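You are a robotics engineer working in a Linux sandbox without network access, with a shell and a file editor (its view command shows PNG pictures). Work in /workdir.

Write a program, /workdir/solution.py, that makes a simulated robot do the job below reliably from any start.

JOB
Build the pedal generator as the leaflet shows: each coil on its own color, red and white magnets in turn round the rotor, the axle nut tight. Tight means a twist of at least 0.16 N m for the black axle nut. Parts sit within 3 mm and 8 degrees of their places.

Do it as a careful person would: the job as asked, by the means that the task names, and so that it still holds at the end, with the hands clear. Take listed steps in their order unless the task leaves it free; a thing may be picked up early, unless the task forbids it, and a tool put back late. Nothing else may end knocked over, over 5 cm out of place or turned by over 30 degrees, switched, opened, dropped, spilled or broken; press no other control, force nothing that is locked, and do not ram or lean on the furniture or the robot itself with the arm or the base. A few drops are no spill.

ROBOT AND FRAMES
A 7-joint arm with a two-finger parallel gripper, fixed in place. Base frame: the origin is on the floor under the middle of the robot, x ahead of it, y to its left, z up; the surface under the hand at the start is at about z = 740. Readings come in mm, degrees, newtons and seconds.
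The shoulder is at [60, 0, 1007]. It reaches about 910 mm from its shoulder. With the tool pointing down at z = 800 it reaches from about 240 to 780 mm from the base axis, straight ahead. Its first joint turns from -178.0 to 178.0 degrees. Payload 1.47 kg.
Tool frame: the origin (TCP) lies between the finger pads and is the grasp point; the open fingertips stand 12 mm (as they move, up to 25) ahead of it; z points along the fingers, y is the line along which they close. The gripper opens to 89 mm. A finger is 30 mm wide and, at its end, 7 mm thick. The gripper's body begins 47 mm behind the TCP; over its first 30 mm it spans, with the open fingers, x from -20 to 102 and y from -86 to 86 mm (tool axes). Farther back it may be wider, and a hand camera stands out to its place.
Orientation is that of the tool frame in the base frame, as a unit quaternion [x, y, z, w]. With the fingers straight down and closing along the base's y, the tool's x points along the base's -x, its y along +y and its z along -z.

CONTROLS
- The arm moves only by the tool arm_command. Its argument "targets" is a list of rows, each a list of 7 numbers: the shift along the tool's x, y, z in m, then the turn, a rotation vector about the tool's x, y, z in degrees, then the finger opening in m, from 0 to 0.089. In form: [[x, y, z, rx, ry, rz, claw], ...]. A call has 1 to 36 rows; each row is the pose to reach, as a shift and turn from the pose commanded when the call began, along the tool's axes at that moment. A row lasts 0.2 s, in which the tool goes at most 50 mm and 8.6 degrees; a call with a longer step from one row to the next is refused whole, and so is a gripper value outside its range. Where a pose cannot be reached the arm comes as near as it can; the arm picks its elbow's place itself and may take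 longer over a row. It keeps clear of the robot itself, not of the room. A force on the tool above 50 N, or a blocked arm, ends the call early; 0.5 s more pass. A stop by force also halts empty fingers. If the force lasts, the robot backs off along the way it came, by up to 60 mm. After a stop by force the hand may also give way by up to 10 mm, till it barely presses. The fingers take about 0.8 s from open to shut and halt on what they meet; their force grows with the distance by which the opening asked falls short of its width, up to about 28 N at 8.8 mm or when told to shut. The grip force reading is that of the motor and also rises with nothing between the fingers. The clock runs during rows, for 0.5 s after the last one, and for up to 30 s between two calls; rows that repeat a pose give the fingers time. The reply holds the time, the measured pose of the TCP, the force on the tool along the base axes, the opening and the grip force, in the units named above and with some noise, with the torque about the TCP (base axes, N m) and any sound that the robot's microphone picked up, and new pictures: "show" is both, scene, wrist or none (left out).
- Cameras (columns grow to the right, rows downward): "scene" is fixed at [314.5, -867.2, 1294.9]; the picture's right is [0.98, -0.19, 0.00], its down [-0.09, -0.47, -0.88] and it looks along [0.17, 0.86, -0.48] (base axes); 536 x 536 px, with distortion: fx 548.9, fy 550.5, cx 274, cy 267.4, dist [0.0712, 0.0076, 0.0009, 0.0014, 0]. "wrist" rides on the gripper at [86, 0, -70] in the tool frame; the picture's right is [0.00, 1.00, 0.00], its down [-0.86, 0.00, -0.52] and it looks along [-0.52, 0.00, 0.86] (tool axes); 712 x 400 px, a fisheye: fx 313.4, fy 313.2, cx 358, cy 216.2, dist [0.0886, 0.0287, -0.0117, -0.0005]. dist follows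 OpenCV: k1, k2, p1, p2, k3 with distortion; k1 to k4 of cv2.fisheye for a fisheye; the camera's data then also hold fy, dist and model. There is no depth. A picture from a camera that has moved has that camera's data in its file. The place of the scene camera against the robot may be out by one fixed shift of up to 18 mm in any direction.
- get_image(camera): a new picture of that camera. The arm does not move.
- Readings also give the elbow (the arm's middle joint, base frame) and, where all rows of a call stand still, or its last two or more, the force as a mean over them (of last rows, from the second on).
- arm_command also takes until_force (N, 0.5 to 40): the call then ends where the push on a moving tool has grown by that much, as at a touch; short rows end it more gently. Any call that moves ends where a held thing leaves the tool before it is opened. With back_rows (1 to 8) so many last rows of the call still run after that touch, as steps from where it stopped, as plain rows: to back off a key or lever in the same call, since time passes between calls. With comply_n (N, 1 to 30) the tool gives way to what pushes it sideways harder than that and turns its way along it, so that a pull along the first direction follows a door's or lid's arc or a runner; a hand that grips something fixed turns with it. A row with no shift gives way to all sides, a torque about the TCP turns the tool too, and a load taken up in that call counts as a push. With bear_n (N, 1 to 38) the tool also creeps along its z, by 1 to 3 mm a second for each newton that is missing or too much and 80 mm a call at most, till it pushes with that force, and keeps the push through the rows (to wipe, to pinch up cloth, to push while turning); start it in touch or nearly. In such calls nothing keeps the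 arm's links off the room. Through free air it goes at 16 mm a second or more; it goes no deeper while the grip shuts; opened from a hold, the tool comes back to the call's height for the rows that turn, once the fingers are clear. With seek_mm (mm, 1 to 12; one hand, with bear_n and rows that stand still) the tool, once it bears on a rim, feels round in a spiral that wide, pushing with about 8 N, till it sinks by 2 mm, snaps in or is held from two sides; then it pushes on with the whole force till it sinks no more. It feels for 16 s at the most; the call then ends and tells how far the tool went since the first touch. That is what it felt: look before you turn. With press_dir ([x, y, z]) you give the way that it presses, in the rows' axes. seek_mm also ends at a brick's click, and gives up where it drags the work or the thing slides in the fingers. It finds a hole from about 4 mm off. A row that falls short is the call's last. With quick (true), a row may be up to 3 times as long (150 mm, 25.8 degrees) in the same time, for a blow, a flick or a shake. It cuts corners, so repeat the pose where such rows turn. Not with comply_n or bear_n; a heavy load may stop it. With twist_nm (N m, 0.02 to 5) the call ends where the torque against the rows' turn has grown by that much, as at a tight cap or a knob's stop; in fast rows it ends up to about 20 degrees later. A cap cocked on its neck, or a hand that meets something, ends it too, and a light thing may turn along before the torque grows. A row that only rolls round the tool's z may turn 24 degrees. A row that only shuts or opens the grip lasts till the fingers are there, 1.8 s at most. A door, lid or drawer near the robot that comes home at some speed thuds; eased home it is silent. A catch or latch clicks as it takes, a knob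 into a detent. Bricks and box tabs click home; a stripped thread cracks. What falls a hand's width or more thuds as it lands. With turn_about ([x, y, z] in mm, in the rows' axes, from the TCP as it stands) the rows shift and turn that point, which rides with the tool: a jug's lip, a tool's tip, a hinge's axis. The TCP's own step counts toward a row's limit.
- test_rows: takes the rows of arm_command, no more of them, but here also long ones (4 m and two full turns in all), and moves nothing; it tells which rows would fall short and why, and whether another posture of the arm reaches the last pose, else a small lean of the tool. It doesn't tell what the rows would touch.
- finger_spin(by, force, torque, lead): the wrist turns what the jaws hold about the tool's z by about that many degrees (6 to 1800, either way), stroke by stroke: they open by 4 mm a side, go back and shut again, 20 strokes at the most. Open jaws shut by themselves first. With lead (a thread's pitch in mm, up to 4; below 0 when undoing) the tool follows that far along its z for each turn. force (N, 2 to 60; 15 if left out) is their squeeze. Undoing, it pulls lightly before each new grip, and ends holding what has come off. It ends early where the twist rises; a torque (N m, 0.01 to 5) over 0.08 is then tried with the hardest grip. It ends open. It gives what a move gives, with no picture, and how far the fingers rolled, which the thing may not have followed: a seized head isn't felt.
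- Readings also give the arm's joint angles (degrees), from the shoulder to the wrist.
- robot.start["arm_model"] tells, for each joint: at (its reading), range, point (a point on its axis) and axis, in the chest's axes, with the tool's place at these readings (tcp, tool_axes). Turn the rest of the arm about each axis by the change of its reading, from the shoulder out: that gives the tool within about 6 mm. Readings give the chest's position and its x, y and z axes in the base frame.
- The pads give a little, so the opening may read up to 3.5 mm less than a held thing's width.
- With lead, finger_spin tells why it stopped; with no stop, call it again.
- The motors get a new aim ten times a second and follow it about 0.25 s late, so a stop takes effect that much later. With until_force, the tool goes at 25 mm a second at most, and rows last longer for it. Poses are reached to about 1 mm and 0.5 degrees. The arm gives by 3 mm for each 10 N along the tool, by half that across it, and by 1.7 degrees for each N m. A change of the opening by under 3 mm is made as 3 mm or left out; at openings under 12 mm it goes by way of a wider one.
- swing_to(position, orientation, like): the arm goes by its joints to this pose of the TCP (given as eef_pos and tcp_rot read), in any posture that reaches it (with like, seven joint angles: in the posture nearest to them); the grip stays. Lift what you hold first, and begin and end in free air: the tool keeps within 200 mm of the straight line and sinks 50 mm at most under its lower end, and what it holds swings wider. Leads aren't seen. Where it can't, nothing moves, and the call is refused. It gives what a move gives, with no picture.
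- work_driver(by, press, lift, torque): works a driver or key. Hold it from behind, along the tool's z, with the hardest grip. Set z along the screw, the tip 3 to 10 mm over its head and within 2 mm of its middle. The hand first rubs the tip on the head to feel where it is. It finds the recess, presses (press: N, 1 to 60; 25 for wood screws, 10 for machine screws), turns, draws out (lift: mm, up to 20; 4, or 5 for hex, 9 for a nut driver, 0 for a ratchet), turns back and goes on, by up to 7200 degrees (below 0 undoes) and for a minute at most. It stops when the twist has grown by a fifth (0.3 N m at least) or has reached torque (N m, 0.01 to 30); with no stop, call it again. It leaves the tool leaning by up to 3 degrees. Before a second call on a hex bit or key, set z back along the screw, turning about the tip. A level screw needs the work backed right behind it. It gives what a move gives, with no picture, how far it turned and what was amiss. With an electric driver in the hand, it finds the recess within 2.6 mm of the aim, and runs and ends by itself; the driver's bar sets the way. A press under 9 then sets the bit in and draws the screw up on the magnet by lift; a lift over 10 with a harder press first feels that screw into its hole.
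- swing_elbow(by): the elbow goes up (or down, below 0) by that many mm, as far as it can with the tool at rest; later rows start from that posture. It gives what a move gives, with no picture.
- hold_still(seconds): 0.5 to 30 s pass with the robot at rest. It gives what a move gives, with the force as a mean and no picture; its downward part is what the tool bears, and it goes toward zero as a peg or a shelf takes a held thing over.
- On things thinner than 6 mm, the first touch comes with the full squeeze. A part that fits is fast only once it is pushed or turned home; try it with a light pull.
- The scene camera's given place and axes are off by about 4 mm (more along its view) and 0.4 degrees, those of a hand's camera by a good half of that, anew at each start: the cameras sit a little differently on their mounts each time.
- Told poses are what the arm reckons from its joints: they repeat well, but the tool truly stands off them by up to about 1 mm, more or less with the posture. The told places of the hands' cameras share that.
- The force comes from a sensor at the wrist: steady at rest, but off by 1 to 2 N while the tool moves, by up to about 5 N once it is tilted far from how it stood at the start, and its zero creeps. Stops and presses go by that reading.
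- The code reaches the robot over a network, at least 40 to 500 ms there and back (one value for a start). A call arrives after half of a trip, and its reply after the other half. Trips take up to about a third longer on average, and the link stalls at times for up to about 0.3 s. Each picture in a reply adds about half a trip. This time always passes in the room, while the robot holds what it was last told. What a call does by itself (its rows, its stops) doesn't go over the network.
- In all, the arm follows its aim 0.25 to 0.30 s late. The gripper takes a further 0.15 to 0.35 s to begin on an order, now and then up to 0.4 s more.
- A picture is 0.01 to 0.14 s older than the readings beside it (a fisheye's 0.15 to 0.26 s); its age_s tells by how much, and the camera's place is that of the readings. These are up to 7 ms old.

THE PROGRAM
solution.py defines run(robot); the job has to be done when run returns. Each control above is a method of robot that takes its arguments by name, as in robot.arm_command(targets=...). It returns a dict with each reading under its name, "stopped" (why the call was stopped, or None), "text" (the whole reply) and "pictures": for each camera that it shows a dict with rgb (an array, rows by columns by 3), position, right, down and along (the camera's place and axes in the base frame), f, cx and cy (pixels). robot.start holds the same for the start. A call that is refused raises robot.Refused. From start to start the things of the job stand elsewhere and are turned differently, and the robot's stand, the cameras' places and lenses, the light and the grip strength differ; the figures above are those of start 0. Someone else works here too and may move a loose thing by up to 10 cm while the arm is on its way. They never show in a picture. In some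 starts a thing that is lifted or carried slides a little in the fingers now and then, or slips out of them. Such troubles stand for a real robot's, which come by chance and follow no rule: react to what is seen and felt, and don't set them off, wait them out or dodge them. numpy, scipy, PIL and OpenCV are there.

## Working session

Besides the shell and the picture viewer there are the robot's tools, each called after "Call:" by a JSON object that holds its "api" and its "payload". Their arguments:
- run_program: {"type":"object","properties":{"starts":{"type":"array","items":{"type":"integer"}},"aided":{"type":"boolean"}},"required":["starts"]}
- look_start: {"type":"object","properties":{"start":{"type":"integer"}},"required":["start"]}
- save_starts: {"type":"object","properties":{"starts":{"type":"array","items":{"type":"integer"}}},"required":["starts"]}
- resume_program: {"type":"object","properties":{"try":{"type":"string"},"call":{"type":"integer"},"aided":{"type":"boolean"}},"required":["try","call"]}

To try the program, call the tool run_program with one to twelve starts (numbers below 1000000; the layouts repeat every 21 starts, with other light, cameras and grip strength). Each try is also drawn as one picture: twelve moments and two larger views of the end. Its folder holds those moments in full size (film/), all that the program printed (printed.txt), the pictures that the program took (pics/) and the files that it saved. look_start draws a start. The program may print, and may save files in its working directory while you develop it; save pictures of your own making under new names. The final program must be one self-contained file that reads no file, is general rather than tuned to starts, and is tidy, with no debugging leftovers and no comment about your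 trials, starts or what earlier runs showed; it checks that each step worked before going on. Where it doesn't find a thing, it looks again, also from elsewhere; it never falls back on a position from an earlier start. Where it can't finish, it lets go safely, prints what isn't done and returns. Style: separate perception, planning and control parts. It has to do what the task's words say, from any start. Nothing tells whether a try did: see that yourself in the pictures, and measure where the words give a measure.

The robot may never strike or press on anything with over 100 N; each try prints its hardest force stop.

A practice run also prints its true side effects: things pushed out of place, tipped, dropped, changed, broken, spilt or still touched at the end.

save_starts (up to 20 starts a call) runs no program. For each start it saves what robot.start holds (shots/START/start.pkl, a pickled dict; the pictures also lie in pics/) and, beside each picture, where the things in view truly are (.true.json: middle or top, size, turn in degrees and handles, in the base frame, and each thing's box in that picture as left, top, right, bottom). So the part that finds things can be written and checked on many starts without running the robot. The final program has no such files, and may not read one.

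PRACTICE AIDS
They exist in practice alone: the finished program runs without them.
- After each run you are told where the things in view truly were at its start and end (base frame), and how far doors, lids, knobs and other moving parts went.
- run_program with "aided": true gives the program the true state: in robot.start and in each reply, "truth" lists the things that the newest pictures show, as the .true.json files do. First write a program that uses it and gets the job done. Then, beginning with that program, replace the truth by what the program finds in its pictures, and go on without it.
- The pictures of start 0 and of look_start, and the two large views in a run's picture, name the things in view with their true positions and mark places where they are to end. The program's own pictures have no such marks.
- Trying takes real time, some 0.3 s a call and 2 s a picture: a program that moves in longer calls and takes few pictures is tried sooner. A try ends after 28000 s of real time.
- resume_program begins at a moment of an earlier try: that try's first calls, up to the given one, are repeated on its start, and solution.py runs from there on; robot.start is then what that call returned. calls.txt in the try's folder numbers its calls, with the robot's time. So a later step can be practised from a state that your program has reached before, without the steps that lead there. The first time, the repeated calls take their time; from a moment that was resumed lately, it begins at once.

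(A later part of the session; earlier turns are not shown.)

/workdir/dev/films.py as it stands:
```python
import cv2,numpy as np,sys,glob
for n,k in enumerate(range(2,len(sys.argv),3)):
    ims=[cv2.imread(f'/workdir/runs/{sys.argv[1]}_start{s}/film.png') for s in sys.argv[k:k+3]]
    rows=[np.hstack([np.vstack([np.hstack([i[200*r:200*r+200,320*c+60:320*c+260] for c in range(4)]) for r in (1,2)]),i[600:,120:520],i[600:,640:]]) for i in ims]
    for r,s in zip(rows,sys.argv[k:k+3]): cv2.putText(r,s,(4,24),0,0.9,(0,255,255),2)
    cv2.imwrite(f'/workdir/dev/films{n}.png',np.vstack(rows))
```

View /workdir/dev/films0.png

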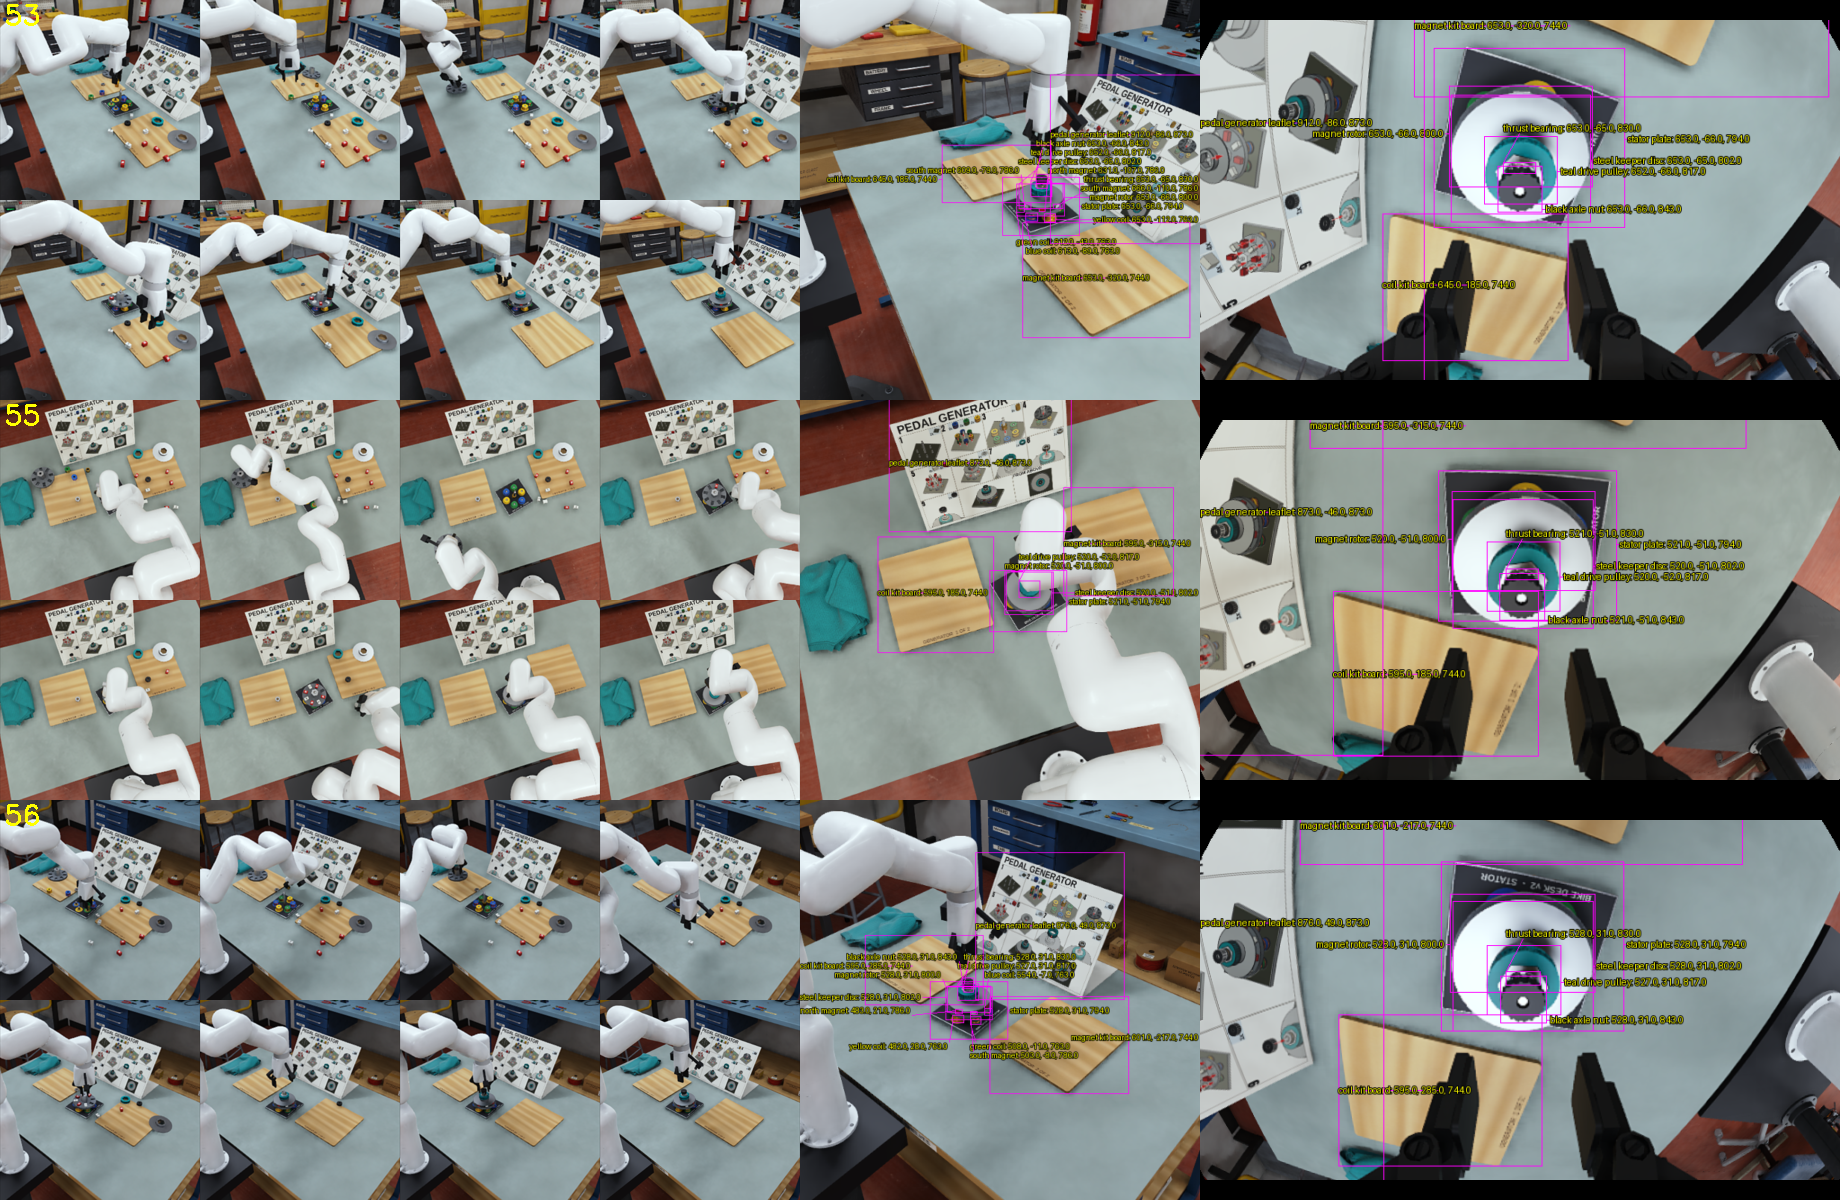

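View /workdir/dev/films1.png

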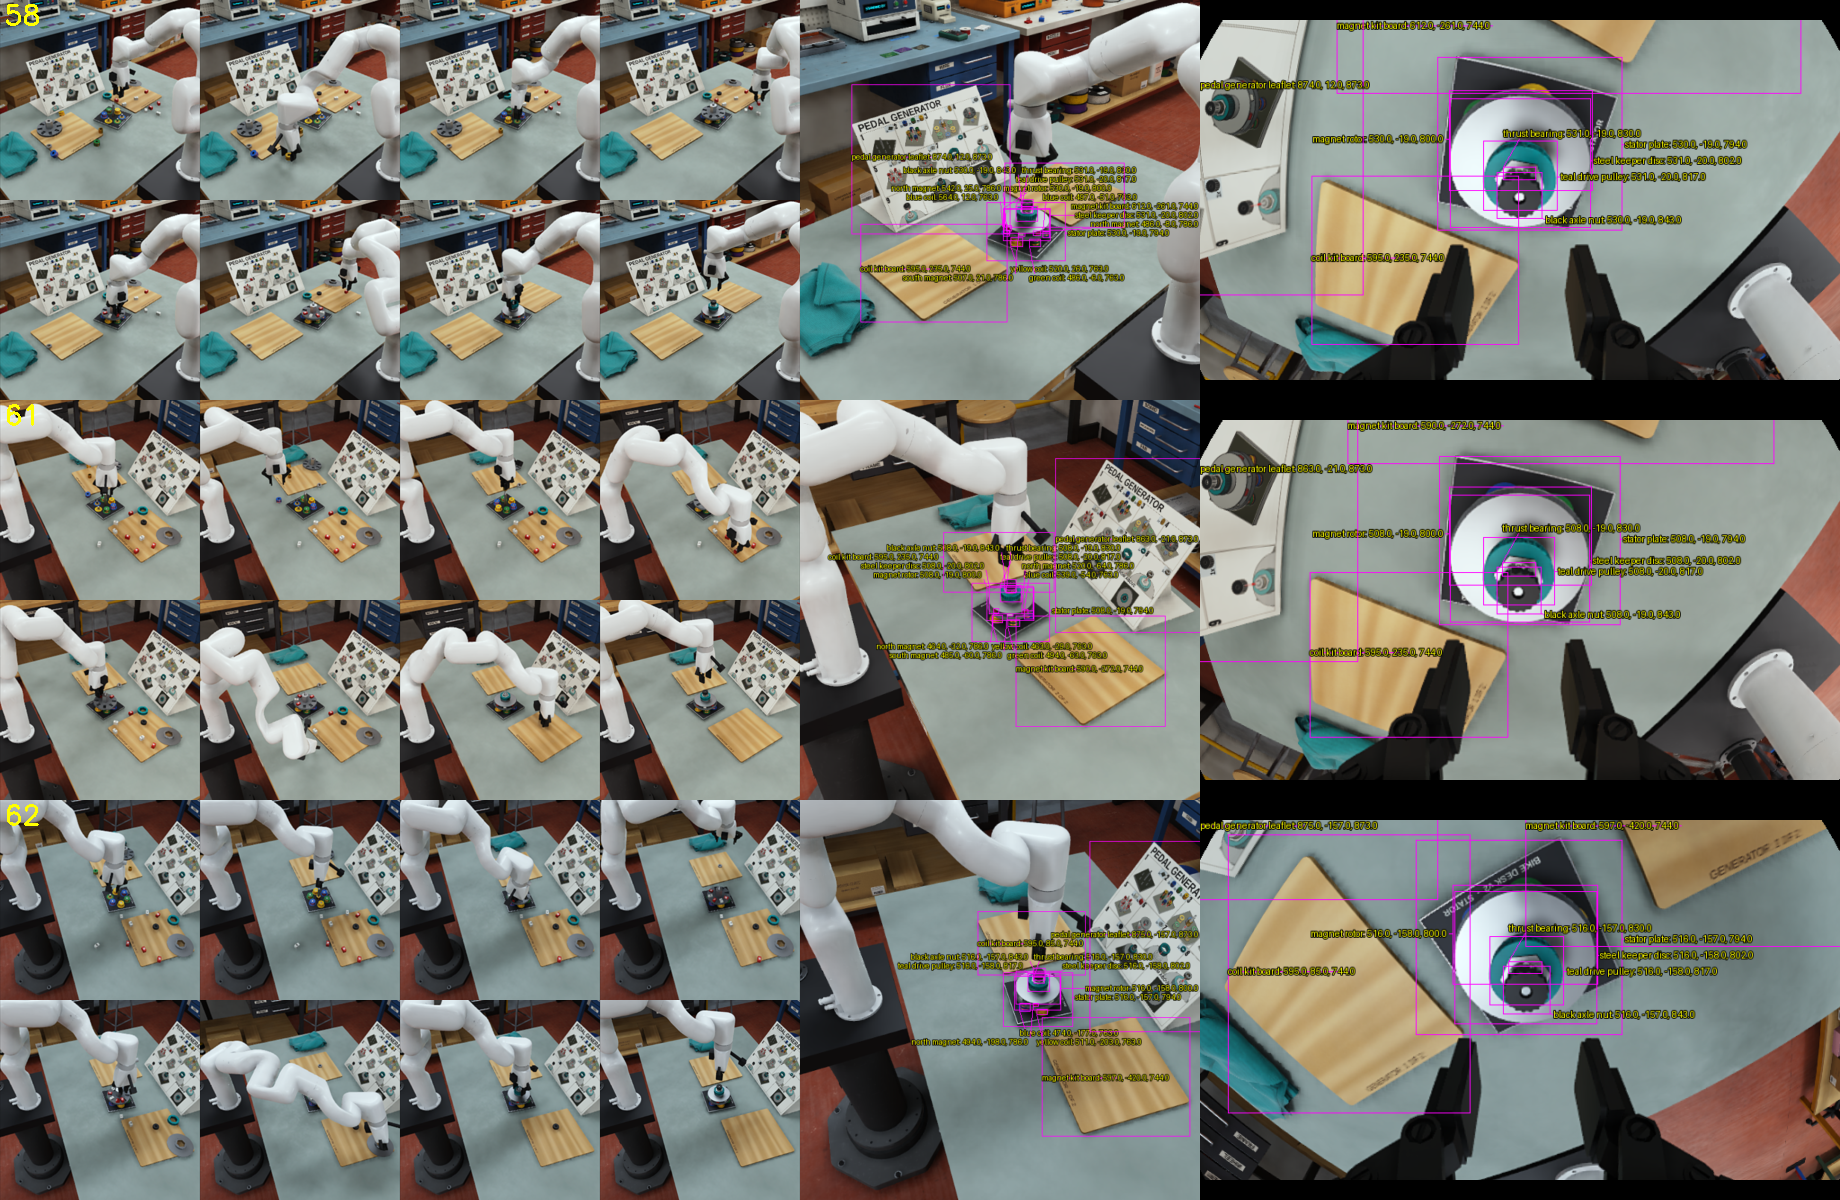

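```bash
cd /workdir/dev; cp final.py /workdir/final_042.py; cat mk.sh r1.py brief.py; grep -n "note(" job.py | cut -c1-220; ls ../runs/041_start52; ./mk.sh r1; wc -l ../solution.py; df -h /workdir | tail -1
```

```text
#!/bin/bash
cd /workdir/dev; for f in geo shp cat vw see arm plan ctl job hook $1; do cat $f.py; echo; echo; done > ../solution.py; python3 -c "exec(open('/workdir/solution.py').read())"
_run = run
def run(robot):
    def body(b, mark):
        try:
            b.survey(); seats = plan_seats(b.scene, b.shoulder); b.extra = [(s.kind.name, s.base.name, s.pose, s.entry, s.drop) for s in seats]
            for k, seat in enumerate(seats):
                mark('%d' % k); note(seat.kind.name); b.fit(seat)
            mark('20'); print('DONE')
        except Trouble as t:
            print('GAVE UP', t); mark('x')
        b.withdraw()
    dev_run(robot, body)
import sys,glob,re
import numpy as np
# prints only the unusual lines of a run's notes
for run in sys.argv[1:]:
  for f in sorted(glob.glob(f'/workdir/runs/{run}*/notes.txt')):
    print(f); seat=''; L=open(f).read().split('\n')
    for k,l in enumerate(L):
        w=l.split(None,2); t=w[2] if len(w)>2 else l
        if t.startswith('== '): seat=t[3:]; continue
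        v=[np.array(x.split(),float) for x in re.findall(r'\[([-0-9. e]+)\]',t)]; n=[float(x) for x in re.findall(r'(?<![\w.>])-?\d+\.?\d*',re.sub(r'\[.*?\]','',t))]
        bad=True
        try:
            if t.startswith('found'): bad=n[-1]<0.5 or int(w[0])>12
            elif t.startswith('refit'): bad=n[-2]<0.48 or np.abs(v[0]).max()>3.5 or n[-1]<0.8
            elif t.startswith('at pick'): bad=np.abs(v[0]).max()>1.3 or abs(v[1][6])>160
            elif t.startswith('grip'): bad='False' in t
            elif t.startswith('in hand'): bad=np.abs(v[0][:3]).max()>1.4 or np.abs(v[0][3:]).max()>2 or n[0]<0.25
            elif t.startswith('truth-'): bad=(np.abs(v[1]).max()>1.5 or np.abs(v[0]).max()>2) and np.abs(v[1]).max()<15
            elif t.startswith(('stator','rotor')) and v: bad=np.abs(v[0]).max()>2 or n[0]<(0.6 if t[0]=='s' else 0.42) or n[-1]>1
            elif t.startswith('slide'): bad=n[0]>2.2 or n[2]>0.06
            elif t.startswith('dip'): bad=not 0.5<n[0]<3.2 or 'False' in t
            elif t.startswith('down'): bad=np.abs(v[0][:3]).max()>1.8 or np.abs(v[1]).max()>8
            elif t.startswith('seated'): bad=np.abs(v[0]).max()>1.8 or n[0]<0.42
            elif t.startswith('set down'): bad='False' in t or np.abs(v[0]).max()>2
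            elif t.startswith('move None'): bad=np.abs(v[0]).max()>4
            elif t.startswith('STOP'): bad='as much as was asked' not in t
            elif k and '== ' in L[k-1]: bad=False
        except Exception: pass
        if bad and l: print('[%s]'%seat,re.sub(' +',' ',l)[:190])
32:        note("  move", stopped, difference(self.arm.pose, poses[-1]) * (1, 1, 1, 57, 57, 57), self.arm.reading["joint angles"]) if not options and (stopped or np.abs(difference(self.arm.pose, poses[-1]) * (1, 1, 1, 57
158:        note("  in hand", difference(invert(tool) @ self.held.pose, invert(self.grip.tool)) * (1, 1, 1, 57, 57, 57), "%.2f %.2f" % agreement(view, kind, self.held.pose, blockers))
198:        note("  at pick", difference(arm.pose, pick) * (1, 1, 1, 57, 57, 57), arm.reading["joint angles"])
200:        note("  grip", arm.opening, arm.reading["gripper_force"], arm.reading["wrist_force"], arm.reading["ft_torque"], "straight", transfer.grip.straight)
232:        note("  set down", bool(self.arm.reading["stopped"]), difference(self.arm.pose, tool)[:3])
249:            note("  wall", bool(self.arm.reading["stopped"]), difference(self.held_at, slid)[:3], self.arm.reading["wrist_force"])
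259:        note("  dip %.1f" % dip, bool(self.arm.reading["stopped"]))
277:        note("  down", bool(self.arm.reading["stopped"]), difference(self.held_at, goal) * (1, 1, 1, 57, 57, 57), self.arm.reading["wrist_force"], self.arm.reading["ft_torque"])
308:        note("  centre", difference(centred, arm.pose)[:3], arm.pose[2, 3])
315:                note("  twist", self.tight, arm.reading["ft_torque"], arm.opening)
calls.txt
film.png
printed.txt
solution.py
2010 ../solution.py
/dev/vda        252G  2.2G   80G   3% /
```

Call:
{"api": "run_program", "payload": {"starts": [45,46,63,71,72,75,78,80]}}

```text
start 45: the program ran to its end; ended at 839 s after 317 calls; force stops 0; side effects: none; picture: runs/043_start45/film.png
truly, at the start (base frame, mm): stator plate middle [524.0, -1.0, 794.0], turned 99.0 degrees; yellow coil middle [637.0, 155.0, 758.0], turned 109.0 degrees; green coil middle [539.0, 368.0, 755.0], turned -85.0 degrees; blue coil middle [555.0, 160.0, 758.0], turned -90.0 degrees; yellow coil middle [503.0, 233.0, 758.0], turned 82.0 degrees; green coil middle [397.0, 167.0, 750.0], turned 128.0 degrees; blue coil middle [501.0, 310.0, 758.0], turned -90.0 degrees; brass axle sleeve middle [690.0, 160.0, 759.0], turned -90.0 degrees; magnet rotor middle [706.0, 292.0, 774.0], turned 178.0 degrees; north magnet middle [681.0, -145.0, 756.0], turned 129.0 degrees; south magnet middle [553.0, -237.0, 756.0], turned -90.0 degrees; north magnet middle [553.0, -349.0, 756.0], turned -90.0 degrees; south magnet middle [471.0, -122.0, 747.0], turned -2.0 degrees; north magnet middle [299.0, -258.0, 748.0], turned -138.0 degrees; south magnet middle [397.0, -213.0, 748.0], turned 178.0 degrees; north magnet middle [400.0, -270.0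, 748.0], turned 175.0 degrees
truly, at the end (base frame, mm): stator plate middle [524.0, -1.0, 794.0], turned 99.0 degrees; yellow coil middle [531.0, -47.0, 763.0], turned 59.0 degrees; blue coil middle [488.0, -30.0, 763.0], turned -169.0 degrees; magnet rotor middle [524.0, -1.0, 800.0], turned 161.0 degrees; south magnet middle [483.0, -21.0, 786.0], turned 26.0 degrees; north magnet middle [509.0, -44.0, 786.0], turned 70.0 degrees; steel keeper disc middle [523.0, -1.0, 802.0], turned 101.0 degrees; teal drive pulley middle [524.0, -1.0, 817.0], turned -139.0 degrees; thrust bearing middle [524.0, 0.0, 830.0], turned -39.0 degrees; black axle nut middle [524.0, -1.0, 843.0], turned 100.0 degrees; coil kit board middle [595.0, 235.0, 744.0], turned -90.0 degrees; magnet kit board middle [595.0, -265.0, 744.0], turned -90.0 degrees; pedal generator leaflet middle [869.0, -33.0, 873.0], turned -89.0 degrees
272 573 !! Trying again: the bearing isn't seen in its place.
316 838 !! DONE

start 46: the program ran to its end; ended at 775 s after 308 calls; force stops 0; side effects: none; picture: runs/043_start46/film.png
truly, at the start (base frame, mm): stator plate middle [618.0, -173.0, 794.0], turned -88.0 degrees; yellow coil middle [566.0, -48.0, 755.0], turned 119.0 degrees; green coil middle [600.0, 73.0, 758.0], turned 173.0 degrees; blue coil middle [756.0, 30.0, 758.0], turned 87.0 degrees; yellow coil middle [448.0, 5.0, 750.0], turned -85.0 degrees; green coil middle [551.0, 85.0, 758.0], turned -90.0 degrees; blue coil middle [548.0, 205.0, 758.0], turned -74.0 degrees; brass axle sleeve middle [764.0, -31.0, 759.0], turned 140.0 degrees; magnet rotor middle [764.0, 135.0, 774.0], turned -7.0 degrees; north magnet middle [652.0, -297.0, 756.0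], turned 83.0 degrees; south magnet middle [544.0, -281.0, 751.0], turned -112.0 degrees; north magnet middle [616.0, -542.0, 756.0], turned 143.0 degrees; south magnet middle [649.0, -384.0, 756.0], turned 168.0 degrees; north magnet middle [465.0, -427.0, 748.0], turned -129.0 degrees; south magnet middle [558.0, -338.0, 756.0], turned -87.0 degrees; north magnet middle [396.0, -471.0, 748.0], turned -164.0 degrees
truly, at the end (base frame, mm): stator plate middle [690.0, -171.0, 794.0], turned -72.0 degrees; green coil middle [645.0, -161.0, 763.0], turned 120.0 degrees; yellow coil middle [705.0, -214.0, 763.0], turned -115.0 degrees; blue coil middle [659.0, -205.0, 763.0], turned -149.0 degrees; magnet rotor middle [690.0, -171.0, 800.0], turned -66.0 degrees; south magnet middle [673.0, -214.0, 786.0], turned 69.0 degrees; north magnet middle [648.0, -189.0, 786.0], turned 23.0 degrees; north magnet middle [708.0, -213.0, 786.0], turned -67.0 degrees; steel keeper disc middle [690.0, -171.0, 802.0], turned -6.0 degrees; teal drive pulley middle [690.0, -171.0, 817.0], turned 114.0 degrees; thrust bearing middle [690.0, -171.0, 830.0], turned -11.0 degrees; black axle nut middle [690.0, -171.0, 843.0], turned -2.0 degrees; pedal generator leaflet middle [915.0, -165.0, 873.0], turned -90.0 degrees; magnet kit board middle [656.0, -417.0, 744.0], turned -87.0 degrees; coil kit board middle [645.0, 85.0, 744.0], turned -90.0 degrees
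307 774 !! DONE

start 63: the program ran to its end; ended at 826 s after 285 calls; force stops 0; side effects: none; picture: runs/043_start63/film.png
truly, at the start (base frame, mm): stator plate middle [550.0, -15.0, 794.0], turned -90.0 degrees; yellow coil middle [576.0, 101.0, 755.0], turned 142.0 degrees; green coil middle [711.0, 115.0, 758.0], turned -125.0 degrees; blue coil middle [655.0, 116.0, 758.0], turned 38.0 degrees; yellow coil middle [479.0, 162.0, 758.0], turned -123.0 degrees; green coil middle [379.0, 216.0, 750.0], turned 32.0 degrees; blue coil middle [501.0, 310.0, 758.0], turned -90.0 degrees; brass axle sleeve middle [699.0, 185.0, 759.0], turned 103.0 degrees; magnet rotor middle [622.0, 301.0, 774.0], turned -118.0 degrees; north magnet middle [687.0, -213.0, 756.0], turned 96.0 degrees; south magnet middle [548.0, -278.0, 756.0], turned 105.0 degrees; north magnet middle [730.0, -131.0, 748.0], turned 157.0 degrees; south magnet middle [594.0, -221.0, 756.0], turned 140.0 degrees; north magnet middle [468.0, -319.0, 756.0], turned 99.0 degrees; south magnet middle [510.0, -195.0, 756.0], turned 127.0 degrees; north magnet middle [297.0, -238.0, 748.0], turned -7.0 degrees
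truly, at the end (base frame, mm): stator plate middle [550.0, -15.0, 794.0], turned -90.0 degrees; green coil middle [510.0, 8.0, 763.0], turned -65.0 degrees; yellow coil middle [550.0, -62.0, 763.0], turned 170.0 degrees; blue coil middle [511.0, -38.0, 763.0], turned 169.0 degrees; magnet rotor middle [550.0, -15.0, 800.0], turned -153.0 degrees; south magnet middle [535.0, -59.0, 786.0], turned 72.0 degrees; north magnet middle [509.0, -36.0, 786.0], turned 28.0 degrees; steel keeper disc middle [550.0, -16.0, 802.0], turned 147.0 degrees; teal drive pulley middle [550.0, -16.0, 817.0], turned -153.0 degrees; thrust bearing middle [550.0, -15.0, 830.0], turned -139.0 degrees; black axle nut middle [550.0, -15.0, 843.0], turned -86.0 degrees; magnet kit board middle [595.0, -265.0, 744.0], turned -90.0 degrees; coil kit board middle [595.0, 235.0, 744.0], turned -90.0 degrees; pedal generator leaflet middle [865.0, -15.0, 873.0], turned -90.0 degrees
131 306 !! Trying again: the red magnet isn't seen in its place.
161 397 !! Trying again: the fingers have not closed on the white magnet as they should.
284 824 !! DONE

start 71: the program ran to its end; ended at 751 s after 289 calls; force stops 0; side effects: none; picture: runs/043_start71/film.png
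truly, at the start (base frame, mm): stator plate middle [494.0, -120.0, 794.0], turned -40.0 degrees; yellow coil middle [555.0, 135.0, 758.0], turned -90.0 degrees; green coil middle [568.0, 250.0, 758.0], turned 26.0 degrees; blue coil middle [596.0, 81.0, 758.0], turned 177.0 degrees; yellow coil middle [404.0, 133.0, 750.0], turned 155.0 degrees; green coil middle [501.0, 135.0, 758.0], turned -90.0 degrees; blue coil middle [507.0, 222.0, 758.0], turned 21.0 degrees; brass axle sleeve middle [749.0, 61.0, 751.0], turned 85.0 degrees; magnet rotor middle [713.0, 192.0, 774.0], turned -176.0 degrees; north magnet middle [480.0, -265.0, 756.0], turned -51.0 degrees; south magnet middle [516.0, -282.0, 756.0], turned -94.0 degrees; north magnet middle [545.0, -509.0, 751.0], turned 132.0 degrees; south magnet middle [568.0, -358.0, 756.0], turned 79.0 degrees; north magnet middle [386.0, -363.0, 748.0], turned -67.0 degrees; south magnet middle [366.0, -278.0, 748.0], turned -144.0 degrees; north magnet middle [469.0, -344.0, 756.0], turned -63.0 degrees
truly, at the end (base frame, mm): stator plate middle [494.0, -120.0, 794.0], turned -40.0 degrees; green coil middle [451.0, -136.0, 763.0], turned -73.0 degrees; blue coil middle [487.0, -166.0, 763.0], turned 110.0 degrees; magnet rotor middle [494.0, -120.0, 800.0], turned 169.0 degrees; north magnet middle [485.0, -166.0, 786.0], turned 79.0 degrees; south magnet middle [456.0, -146.0, 786.0], turned -146.0 degrees; steel keeper disc middle [494.0, -120.0, 802.0], turned 109.0 degrees; teal drive pulley middle [494.0, -121.0, 817.0], turned 169.0 degrees; thrust bearing middle [494.0, -120.0, 830.0], turned 105.0 degrees; black axle nut middle [494.0, -120.0, 843.0], turned 72.0 degrees; magnet kit board middle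 [595.0, -365.0, 744.0], turned -90.0 degrees; coil kit board middle [595.0, 135.0, 744.0], turned -90.0 degrees; pedal generator leaflet middle [869.0, -153.0, 873.0], turned -91.0 degrees
288 750 !! DONE

start 72: the program ran to its end; ended at 915 s after 342 calls; force stops 0; side effects: none; picture: runs/043_start72/film.png
truly, at the start (base frame, mm): stator plate middle [532.0, -47.0, 794.0], turned -94.0 degrees; yellow coil middle [698.0, 130.0, 758.0], turned -35.0 degrees; green coil middle [550.0, 231.0, 758.0], turned -10.0 degrees; blue coil middle [731.0, 49.0, 754.0], turned 127.0 degrees; yellow coil middle [454.0, 113.0, 755.0], turned 119.0 degrees; green coil middle [453.0, 173.0, 754.0], turned -79.0 degrees; blue coil middle [501.0, 260.0, 758.0], turned -90.0 degrees; brass axle sleeve middle [582.0, 309.0, 759.0], turned -61.0 degrees; magnet rotor middle [723.0, 254.0, 774.0], turned 46.0 degrees; north magnet middle [566.0, -172.0, 748.0], turned 139.0 degrees; south magnet middle [561.0, -332.0, 756.0], turned 109.0 degrees; north magnet middle [543.0, -455.0, 747.0], turned 151.0 degrees; south magnet middle [551.0, -245.0, 756.0], turned -177.0 degrees; north magnet middle [479.0, -293.0, 756.0], turned 135.0 degrees; south magnet middle [501.0, -231.0, 756.0], turned -90.0 degrees; north magnet middle [392.0, -297.0, 748.0], turned -62.0 degrees
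truly, at the end (base frame, mm): stator plate middle [532.0, -47.0, 794.0], turned -94.0 degrees; yellow coil middle [530.0, -93.0, 763.0], turned -97.0 degrees; green coil middle [570.0, -73.0, 763.0], turned -58.0 degrees; blue coil middle [491.0, -68.0, 763.0], turned -86.0 degrees; green coil middle [494.0, -21.0, 763.0], turned -139.0 degrees; magnet rotor middle [532.0, -47.0, 800.0], turned 29.0 degrees; north magnet middle [492.0, -69.0, 786.0], turned -151.0 degrees; north magnet middle [555.0, -87.0, 786.0], turned 118.0 degrees; south magnet middle [520.0, -91.0, 786.0], turned 74.0 degrees; steel keeper disc middle [532.0, -47.0, 802.0], turned 149.0 degrees; teal drive pulley middle [532.0, -48.0, 817.0], turned 89.0 degrees; thrust bearing middle [532.0, -47.0, 830.0], turned -34.0 degrees; black axle nut middle [532.0, -47.0, 843.0], turned 52.0 degrees; coil kit board middle [595.0, 185.0, 744.0], turned -90.0 degrees; magnet kit board middle [595.0, -315.0, 744.0], turned -90.0 degrees; pedal generator leaflet middle [865.0, -65.0, 873.0], turned -90.0 degrees
25 75 !! Trying again: the fingers have not closed on the blue coil as they should.
98 224 !! Trying again: the blue coil doesn't go into its place.
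320 723 !! Trying again: the bearing isn't seen in its place.
341 914 !! DONE

start 75: the program ran to its end; ended at 942 s after 352 calls; force stops 0; side effects: none; picture: runs/043_start75/film.png
truly, at the start (base frame, mm): stator plate middle [427.0, -533.0, 794.0], turned -134.0 degrees; yellow coil middle [507.0, -432.0, 755.0], turned 84.0 degrees; green coil middle [504.0, -356.0, 758.0], turned 69.0 degrees; blue coil middle [398.0, -325.0, 755.0], turned -28.0 degrees; yellow coil middle [511.0, -261.0, 758.0], turned 9.0 degrees; green coil middle [437.0, -273.0, 750.0], turned -24.0 degrees; blue coil middle [605.0, -192.0, 758.0], turned -134.0 degrees; brass axle sleeve middle [598.0, -534.0, 751.0], turned 7.0 degrees; magnet rotor middle [680.0, -357.0, 774.0], turned 48.0 degrees; north magnet middle [106.0, -755.0, 747.0], turned 114.0 degrees; south magnet middle [340.0, -624.0, 756.0], turned -43.0 degrees; north magnet middle [215.0, -709.0, 756.0], turned -162.0 degrees; south magnet middle [184.0, -669.0, 756.0], turned -45.0 degrees; north magnet middle [87.0, -682.0, 756.0], turned -20.0 degrees; south magnet middle [191.0, -559.0, 756.0], turned -158.0 degrees; north magnet middle [23.0, -529.0, 748.0], turned -11.0 degrees
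truly, at the end (base frame, mm): stator plate middle [427.0, -533.0, 794.0], turned -134.0 degrees; yellow coil middle [396.0, -567.0, 763.0], turned 83.0 degrees; blue coil middle [382.0, -522.0, 763.0], turned 138.0 degrees; magnet rotor middle [427.0, -533.0, 800.0], turned 32.0 degrees; north magnet middle [388.0, -558.0, 786.0], turned -148.0 degrees; south magnet middle [382.0, -523.0, 786.0], turned 167.0 degrees; steel keeper disc middle [427.0, -534.0, 802.0], turned -28.0 degrees; teal drive pulley middle [427.0, -534.0, 817.0], turned -88.0 degrees; thrust bearing middle [428.0, -533.0, 830.0], turned 159.0 degrees; black axle nut middle [427.0, -533.0, 843.0], turned -125.0 degrees; pedal generator leaflet middle [607.0, -700.0, 873.0], turned -135.0 degrees; magnet kit board middle [234.0, -679.0, 744.0], turned -135.0 degrees; coil kit board middle [589.0, -326.0, 744.0], turned -134.0 degrees
328 788 !! Trying again: the nut doesn't come tight.
351 940 !! DONE

start 78: the program ran to its end; ended at 894 s after 359 calls; force stops 0; side effects: none; picture: runs/043_start78/film.png
truly, at the start (base frame, mm): stator plate middle [531.0, -64.0, 794.0], turned -88.0 degrees; yellow coil middle [644.0, 64.0, 758.0], turned -104.0 degrees; green coil middle [526.0, 74.0, 758.0], turned -149.0 degrees; blue coil middle [663.0, 126.0, 758.0], turned 93.0 degrees; yellow coil middle [445.0, 115.0, 750.0], turned 45.0 degrees; green coil middle [501.0, 185.0, 758.0], turned -90.0 degrees; blue coil middle [501.0, 260.0, 758.0], turned -90.0 degrees; brass axle sleeve middle [482.0, 35.0, 751.0], turned 3.0 degrees; magnet rotor middle [655.0, 237.0, 774.0], turned -78.0 degrees; north magnet middle [708.0, -171.0, 747.0], turned 29.0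 degrees; south magnet middle [446.0, -192.0, 747.0], turned -109.0 degrees; north magnet middle [566.0, -252.0, 756.0], turned -105.0 degrees; south magnet middle [512.0, -195.0, 756.0], turned -117.0 degrees; north magnet middle [315.0, -366.0, 748.0], turned -133.0 degrees; south magnet middle [452.0, -257.0, 748.0], turned 140.0 degrees; north magnet middle [469.0, -320.0, 756.0], turned -106.0 degrees
truly, at the end (base frame, mm): stator plate middle [531.0, -64.0, 794.0], turned -88.0 degrees; yellow coil middle [529.0, -18.0, 763.0], turned -37.0 degrees; green coil middle [490.0, -42.0, 763.0], turned -131.0 degrees; magnet rotor middle [530.0, -64.0, 800.0], turned -115.0 degrees; steel keeper disc middle [530.0, -64.0, 802.0], turned 125.0 degrees; teal drive pulley middle [530.0, -64.0, 817.0], turned -175.0 degrees; thrust bearing middle [531.0, -64.0, 830.0], turned 173.0 degrees; black axle nut middle [531.0, -64.0, 843.0], turned 65.0 degrees; coil kit board middle [595.0, 185.0, 744.0], turned -90.0 degrees; magnet kit board middle [595.0, -315.0, 744.0], turned -90.0 degrees; pedal generator leaflet middle [874.0, -70.0, 873.0], turned -91.0 degrees
93 189 !! Trying again: the green coil doesn't go into its place.
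358 893 !! DONE

start 80: the program ran to its end; ended at 995 s after 351 calls; force stops 0; side effects: none; picture: runs/043_start80/film.png
truly, at the start (base frame, mm): stator plate middle [528.0, -115.0, 794.0], turned -97.0 degrees; yellow coil middle [555.0, 135.0, 758.0], turned -90.0 degrees; green coil middle [530.0, 50.0, 758.0], turned -79.0 degrees; blue coil middle [697.0, -2.0, 754.0], turned -33.0 degrees; yellow coil middle [478.0, 64.0, 758.0], turned 34.0 degrees; green coil middle [471.0, 135.0, 758.0], turned -92.0 degrees; blue coil middle [501.0, 210.0, 758.0], turned -90.0 degrees; brass axle sleeve middle [710.0, 85.0, 759.0], turned 156.0 degrees; magnet rotor middle [655.0, 187.0, 774.0], turned -78.0 degrees; north magnet middle [620.0, -389.0, 756.0], turned -140.0 degrees; south magnet middle [566.0, -335.0, 756.0], turned -59.0 degrees; north magnet middle [621.0, -426.0, 756.0], turned 97.0 degrees; south magnet middle [582.0, -228.0, 752.0], turned 111.0 degrees; north magnet middle [315.0, -322.0, 748.0], turned -62.0 degrees; south magnet middle [501.0, -281.0, 756.0], turned -90.0 degrees; north magnet middle [469.0, -459.0, 756.0], turned 74.0 degrees
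truly, at the end (base frame, mm): stator plate middle [528.0, -115.0, 794.0], turned -97.0 degrees; yellow coil middle [534.0, -69.0, 763.0], turned -67.0 degrees; green coil middle [491.0, -87.0, 763.0], turned -51.0 degrees; magnet rotor middle [528.0, -115.0, 800.0], turned -118.0 degrees; north magnet middle [487.0, -94.0, 786.0], turned 154.0 degrees; steel keeper disc middle [528.0, -115.0, 802.0], turned -58.0 degrees; teal drive pulley middle [528.0, -116.0, 817.0], turned -118.0 degrees; thrust bearing middle [528.0, -115.0, 830.0], turned 20.0 degrees; black axle nut middle [528.0, -115.0, 843.0], turned 28.0 degrees; coil kit board middle [595.0, 135.0, 744.0], turned -90.0 degrees; magnet kit board middle [595.0, -365.0, 744.0], turned -90.0 degrees; pedal generator leaflet middle [860.0, -102.0, 873.0], turned -92.0 degrees
25 70 !! Trying again: the fingers have not closed on the blue coil as they should.
160 362 !! Trying again: the red magnet isn't seen in its place.
195 472 !! Trying again: the red magnet isn't seen in its place.
350 994 !! DONE
```

```bash
cd /workdir; cp final_042.py solution.py; python3 dev/films.py 043 45 46 63 71 72 75 78 80; for s in 45 46 63 71; do python3 dev/brief.py 043_start$s | cut -c1-150 | head -45; done
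```

```text
/workdir/runs/043_start45/notes.txt
[] 9 21 found nut [ 611.18 -131.19 750.4 ] tilt 32 score 0.46
[] 9 21 found sleeve [689.19 162.8 758.85] tilt 0 score 0.47
[0] 11 43 swing [ -2.1 -10.8 -0.3 121.4 -0.2 69.4 0.4] None
[2] 38 93 in hand [-0.64 1.63 -0.47 0.14 0.78 -0.02] 0.44 1.00
[5] 68 150 refit green coil [-0.21 1.51 -1.86] tilt 24>15 score 0.45 1.00
[5] 73 164 slide -3.8 tilt -5.2 gain 0.13
[5] 73 164 in hand [-0.47 1.08 -0.27 0.05 0.66 -0. ] 0.19 1.00
[7] 93 202 in hand [ 0.64 0.83 -1.5 0.22 0.48 0.06] 0.55 0.81
[8] 107 229 dip 4.0 False
[9] 116 248 rotor [-0.2 -0.42 0.1 ] 0.41 0.42 1
[10] 127 270 rotor [ 0.17 -0.86 0.42] 0.37 0.39 36
[11] 135 286 at pick [-0.47 0.93 -1.76 -0. 0.16 0.16] [-11.2 30. -15.3 110.3 11.4 41.3 56.5]
[11] 138 294 rotor [ 0.51 -0.15 0.36] 0.35 0.39 36
[12] 148 317 stator [-0.28 -1.08 -0.13] 0.58 0.78 1
[12] 149 319 stator [ 0.67 -0.54 -0.22] 0.51 0.57 1
[12] 149 319 rotor [-0.38 0.31 0.26] 0.40 0.91 1
[13] 158 336 grip 14.0 26.1 [ 0.1 -0.1 -0.3] [ 0.01 0.02 -0.01] straight False
[13] 159 340 slide -4.2 tilt -1.4 gain 0.12
[13] 159 340 in hand [ 0.17 0.48 0.18 0.28 -0.18 -0.15] 0.23 1.00
[13] 168 358 grip 14.0 26.1 [0.1 0.3 0.3] [-0.04 0.01 -0.03] straight False
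[13] 169 362 in hand [ 0.07 0.17 -0.03 0.04 -0.05 0.09] 0.16 1.00
[13] 179 384 stator [ 0.65 0.8 -0.07] 0.37 0.57 1
[13] 184 393 stator [-0.84 -0.38 0.2 ] 0.57 0.75 1
[14] 192 409 dip 4.5 False
[14] 195 414 rotor [-0.32 -0.43 2.13] 0.45 0.59 1
[15] 201 430 grip 22.1 26.7 [ 0. -0.1 0.2] [0.02 0.04 0. ] straight False
[15] 202 433 in hand [-0.66 1.72 -0.25 0.03 -0.13 -0.32] 0.41 1.00
[15] 210 448 grip 22.1 26.1 [0. 0.3 0.1] [-0.06 0.03 -0.01] straight False
[15] 221 472 stator [0.32 0.41 0.03] 0.59 1.00 1
[15] 221 472 rotor [-0.58 -0.05 -0.36] 0.31 0.38 36
[16] 227 486 refit cover [-1.53 -0.34 0. ] tilt 0>0 score 0.31 1.00
[16] 230 491 grip 49.1 25.9 [-0.3 0.2 -0.2] [-0.05 -0.05 -0.03] straight False
[16] 231 494 slide -3.7 tilt 0.0 gain 0.25
[16] 231 494 in hand [ 1.12 0.54 -3.6 -0. 0.01 0.19] 0.45 0.91
[16] 236 503 refit cover [ 0.58 0.54 -2.31] tilt 0>1 score 0.46 1.00
[16] 240 512 slide -2.6 tilt 0.9 gain 0.07
[16] 240 512 in hand [ 0.13 1.15 -2.14 -0.42 0.62 0.16] 0.44 0.91
[16] 240 512 rotor [-0. 0.31 -0.05] 0.37 0.22 36
[16] 241 514 rotor [-0.16 -0.18 -0.04] 0.34 0.18 36
[16] 244 521 wall True [-1.9 0.69 0.04] [ 1. 0.8 -2.8]
[16] 245 523 wall True [-1.98 0.61 0.56] [ 0.8 0.2 -2.8]
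[16] 246 526 down False [-2.45 1.18 0.86 0.08 0.14 -0.05] [-1.9 0.3 5.4] [-0.01 0.05 0. ]
[17] 258 548 wall False [ 0.24 -0.55 -0.23] [ 1.1 3.8 -0.7]
[17] 259 550 wall False [ 0.21 -0.84 0.67] [ 3. 5.9 -1.6]
/workdir/runs/043_start46/notes.txt
[] 9 21 found cover [ 732.05 -481.17 753.5 ] tilt 0 score 0.48
[0] 11 41 swing [-18.6 -10.9 -0.2 121.6 -0.1 69.2 -1.3] None
[2] 36 89 in hand [-0.6 1.45 -0.03 0.08 0.64 -0.01] 0.44 1.00
[4] 58 131 stator [ 2.35 -0.95 -0.07] 0.72 0.80 1
[4] 61 135 down True [-0.53 -0.13 15.38 -0.04 0.18 -0.16] [ 0. -0.2 -0.1] [ 0.02 0. -0.01]
[6] 80 169 refit sleeve [-0.51 0.66 -0. ] tilt 0>0 score 0.45 1.00
[7] 93 194 grip 32.0 28.1 [-0.3 0.2 1. ] [-0.13 -0.02 -0.01] straight False
[9] 125 258 in hand [-0.72 0.24 -0.25 0.01 0.56 0.33] 0.24 1.00
[9] 126 260 rotor [ 0.52 -0.59 0.32] 0.40 0.42 1
[9] 129 266 down False [ 0.91 -1.87 6.86 0.06 -0.23 0.22] [-3.7 -0.4 11. ] [0. 0.11 0.02]
[9] 130 268 move None [-0.53 2.01 -9.13 0.09 0.23 -0.12] [-13.1 58.6 -4.3 41.3 3.8 81. -5.8]
[9] 130 268 rotor [-0.61 0.55 -5.22] 0.65 0.56 36
[9] 133 273 dip 2.3 False
[10] 141 291 slide 4.7 tilt -0.8 gain -0.00
[11] 155 319 dip 1.5 False
[12] 164 337 slide 5.3 tilt 10.4 gain 0.08
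[12] 164 337 in hand [ 0.05 1.04 5.32 0.06 10.36 0. ] 0.51 1.00
[12] 167 342 dip 4.4 False
[12] 168 345 down False [0.54 1.3 2.92 0.11 0.15 0.02] [-2.9 1.3 8.4] [0.01 0.08 0. ]
[12] 169 347 move None [-0.46 -0.98 -4.96 0.11 0.15 0.02] [ -23.3 27.8 16.9 94.7 -19.9 53.5 -118.4]
[12] 169 347 rotor [ 0.09 -0.8 -1.41] 0.59 0.70 36
[12] 172 353 dip 3.9 False
[12] 173 355 down False [ 2.62 0.25 3.13 -0.05 -0.72 -0.11] [0. 0.7 6.1] [ 0.12 -0.02 0.01]
[12] 174 357 move None [-1.08 -0.2 -4.73 0.17 0.36 0.03] [ -22.7 28. 16.6 94.3 -20.1 54.1 -116.7]
[12] 174 357 rotor [-0.2 -0.25 0.49] 0.61 0.69 36
[12] 177 363 dip 4.5 False
[13] 188 387 dip 3.8 False
[14] 194 400 at pick [-1.2 0.18 -1.52 0.06 -0.02 0.09] [-41.4 67.6 -7.6 47.8 11.7 50.3 -13.5]
[14] 195 401 grip 14.0 27.4 [-0.2 0. 0.9] [ 0.02 -0.01 0. ] straight False
[14] 208 427 dip 3.9 False
[15] 215 441 grip 14.0 28.0 [-0.3 -0.3 0.6] [ 0.12 -0.02 0.03] straight False
[15] 226 468 rotor [-0.1 0.46 0.28] 0.35 0.36 36
[15] 229 475 down False [ 2.53 -0.37 6.23 -0.26 -0.47 0.41] [0. 1.6 9.3] [0.1 0. 0.04]
[15] 230 477 move None [-1.63 0.19 -7.26 0.43 0.32 -0.31] [-26.9 41.2 10.6 72. -5.8 67.9 92. ]
[15] 230 477 rotor [-0.19 -0.75 -0.62] 0.60 0.60 36
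[15] 231 480 rotor [0.11 0.38 0.02] 0.39 0.35 36
[16] 240 499 grip 49.6 27.9 [-0.5 -0.7 -0.1] [ 0.15 -0.16 0.03] straight False
[16] 241 502 slide -2.6 tilt -0.7 gain 0.10
[16] 241 502 in hand [ 0.33 0.44 -1.73 0.03 -0.83 -0.16] 0.35 0.81
[16] 250 521 in hand [ 0.12 0.48 -1.5 -0.49 0.13 0.05] 0.57 0.91
[16] 253 526 dip 4.3 True
[16] 254 529 wall True [ 0.12 0.02 -1.11] [-0.8 -0.3 -2.4]
[16] 255 531 wall False [ 0.19 0.09 -0.99] [-3.9 -1.6 -1.7]
[16] 258 537 rotor [ 0.74 -0.19 2.51] 0.52 0.21 1
/workdir/runs/043_start63/notes.txt
[0] 11 42 swing [ -4.4 -11.1 0. 121.7 0.1 69.3 -5.6] None
[9] 117 272 dip 4.4 False
[10] 125 293 slide 5.5 tilt -0.2 gain 0.02
[10] 125 293 in hand [ 0.04 -0.11 5.48 -0.02 -0.2 0.21] 0.48 1.00
[10] 128 299 dip 3.7 False
[10] 131 306 rotor [ 0.06 -0.3 -3.05] 0.59 0.65 1
[10] 131 306 seated [ 0.02 0. 0.43 -0. 0.01 -0.15] 0.08 0.74
[10] 131 306 !! Trying again: the red magnet isn't seen in its place.
[10] 135 315 rotor [ 0.13 -0.08 -0.47] 0.56 1.00 36
[10] 135 315 seated [-0.05 0.02 -0.67 -0.01 -0.04 -0.03] 0.17 1.00
[10] 135 315 seated [ 0. 0. 0.11 -0. -0.01 0. ] 0.29 0.61
[10] 135 315 seated [-0.02 0.02 1.28 -0.02 -0.02 0.32] 0.20 0.61
[10] 135 315 fallen? [529.23 26.94 788.25] tilt 47 score 0.52
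[10] 135 315 fallen? [529.22 26.95 788.26] tilt 47 score 0.52
[10] 135 315 fallen? [529.23 26.98 788.31] tilt 47 score 0.52
[10] 135 315 fallen? [588.17 1.44 796.49] tilt 70 score 0.32
[10] 135 315 fallen? [527.17 29.24 799.82] tilt 2 score 0.28
[10] 135 315 fallen? [593.99 3.94 806.46] tilt 13 score 0.28
[10] 135 315 found red magnet [529.23 26.94 788.25] tilt 47 score 0.52
[10] 139 349 grip 22.3 27.9 [0.5 0.2 0.3] [-0.04 0.05 0.01] straight False
[10] 140 352 slide 0.1 tilt -9.7 gain 0.12
[10] 142 355 set down True [ 0.37 -0.13 2.65]
[10] 149 372 slide 5.4 tilt 1.1 gain 0.06
[10] 149 372 in hand [-0.06 0.8 5.37 0.04 1.12 0.05] 0.48 1.00
[10] 152 378 dip 4.4 False
[10] 155 384 rotor [-0.68 0.58 -2.4 ] 0.60 0.65 1
[11] 161 397 !! Trying again: the fingers have not closed on the white magnet as they should.
[11] 165 407 found white magnet [ 663.52 -218.87 756.5 ] tilt 0 score 0.61
[11] 173 425 dip 2.9 False
[12] 179 440 at pick [-0.36 0.46 0.04 0.22 -0.04 -0.14] [ -18.3 56.5 12.3 64.4 -11.6 60.3 -162.9]
[12] 181 446 slide 0.7 tilt 2.0 gain 0.07
[12] 182 448 stator [0.05 0.13 0.12] 0.58 0.54 1
[13] 192 471 slide 2.9 tilt 1.5 gain -0.03
[14] 206 501 dip 3.0 False
[15] 212 515 at pick [-0.38 0.08 -1.36 0.11 -0.11 -0.2 ] [-11.3 12.5 -19. 139.4 8.6 29. -37.1]
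[16] 224 544 grip 49.7 27.7 [ 0.5 -0.4 0. ] [-0.04 0.08 -0.01] straight False
[16] 225 547 in hand [ 0.48 1.01 -1.41 0.12 -0.02 0. ] 0.54 0.91
[16] 234 567 in hand [-0.26 0.71 -1.49 -0.26 -0.03 -0.11] 0.55 0.91
[16] 237 573 dip 3.6 True
[16] 238 576 wall False [-1. -1.15 -0.02] [ 1. 3.4 -3.4]
[16] 239 577 wall False [-1.08 -1.07 -0.05] [ 2.6 6.3 -4.7]
[17] 251 606 dip 3.9 True
[17] 252 609 wall True [ 0.12 0.31 -0.06] [0.9 0.9 0.2]
[17] 253 610 wall False [0.1 0.45 0.15] [ 1.5 3.5 -0.2]
/workdir/runs/043_start71/notes.txt
[] 9 21 found cover [ 687.94 -420.51 753.5 ] tilt 0 score 0.43
[] 9 21 found red magnet [ 468.66 -343.6 756.5 ] tilt 0 score 0.48
[] 9 21 found sleeve [748.65 61.62 751. ] tilt 90 score 0.36
[0] 11 41 swing [-14.3 -11. 0.9 121.6 0.3 69.4 6.2] None
[4] 63 138 down False [-0.35 -0.02 -0.12 0.11 -0.04 0. ] [-6.6 1.1 9. ] [ 0.09 0. -0.02]
[6] 78 169 refit sleeve [-1.58 -0.09 -0. ] tilt 90>90 score 0.45 1.00
[6] 81 174 grip 21.6 27.7 [0.2 0. 0.6] [0.02 0.05 0.02] straight False
[14] 178 376 grip 14.0 27.9 [-0.1 -0.7 0.5] [ 0.06 -0.02 0.02] straight False
[14] 188 403 grip 14.0 28.2 [-0.1 -0.5 0.1] [ 0.07 -0.04 -0.04] straight False
[14] 189 406 slide -2.7 tilt 3.6 gain 0.16
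[14] 189 406 in hand [-1.31 -0.12 -2.34 -0.08 3.54 -0.05] 0.28 1.00
[14] 191 410 set down True [-0.07 -0.07 4.2 ]
[14] 194 417 refit red magnet [ 0.44 1.91 -4.24] tilt 90>90 score 0.67 1.00
[14] 197 423 grip 14.0 27.7 [-0.1 -0.5 0.3] [ 0.07 -0.02 0.01] straight False
[14] 203 439 refit red magnet [ 0.57 -0.7 -3.72] tilt 15>0 score 0.66 1.00
[14] 210 453 dip 3.6 True
[16] 225 483 refit cover [-3.94 -0.11 0. ] tilt 0>0 score 0.53 1.00
[16] 228 489 grip 49.3 27.6 [-0.7 -0.2 0.3] [ 0.17 -0.08 0.07] straight False
[16] 238 509 rotor [0.22 0.38 0.21] 0.40 0.19 36
[16] 239 512 rotor [-0.23 0.01 -0.14] 0.38 0.15 36
[16] 241 516 dip 4.5 True
[16] 242 519 wall True [-0.36 -0.02 -0.66] [-0.6 -1.1 -2.3]
[16] 243 521 wall False [-0.21 0.05 -0.44] [-4.5 -2.2 -1.7]
[16] 246 527 rotor [ 0.35 0.54 -4. ] 0.42 0.22 1
[17] 254 543 dip 3.9 True
[17] 255 546 wall False [-0.13 -0.53 0.04] [ 0.8 3.3 -0.8]
[17] 256 547 wall False [-0.15 -0.73 0.15] [ 1.8 6.1 -1.3]
[18] 269 570 seated [ 0.04 0. -0.53 0.03 0.04 -0.02] 0.35 0.48
[19] 278 586 down False [ 0.14 -0.07 9.32 -0.05 0.19 0. ] [-0.1 -1. -0.1] [ 0.15 -0.03 0.01]
[19] 280 594 centre [-0.11 -0.47 0. ] 872.2
[19] 282 657 spin [ 493.3 -119.4 868.1] : 910.0 strokes: 6
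[19] 283 719 spin [ 493.4 -119.6 865.2] : 900.0 strokes: 6
[19] 284 744 STOP: the twist at the wrist rose to the torque asked for
[19] 284 744 spin [ 494.1 -119.6 864.5] : 133.0 strokes: 3 stopped: the twist at the wrist rose to the torque asked for
[19] 286 747 STOP: stopped in row 3: the torque grew by the amount asked; the commanded pose is now the measured one
[19] 286 747 twist True [ 0.13 0.01 -0.19] 28.8
```

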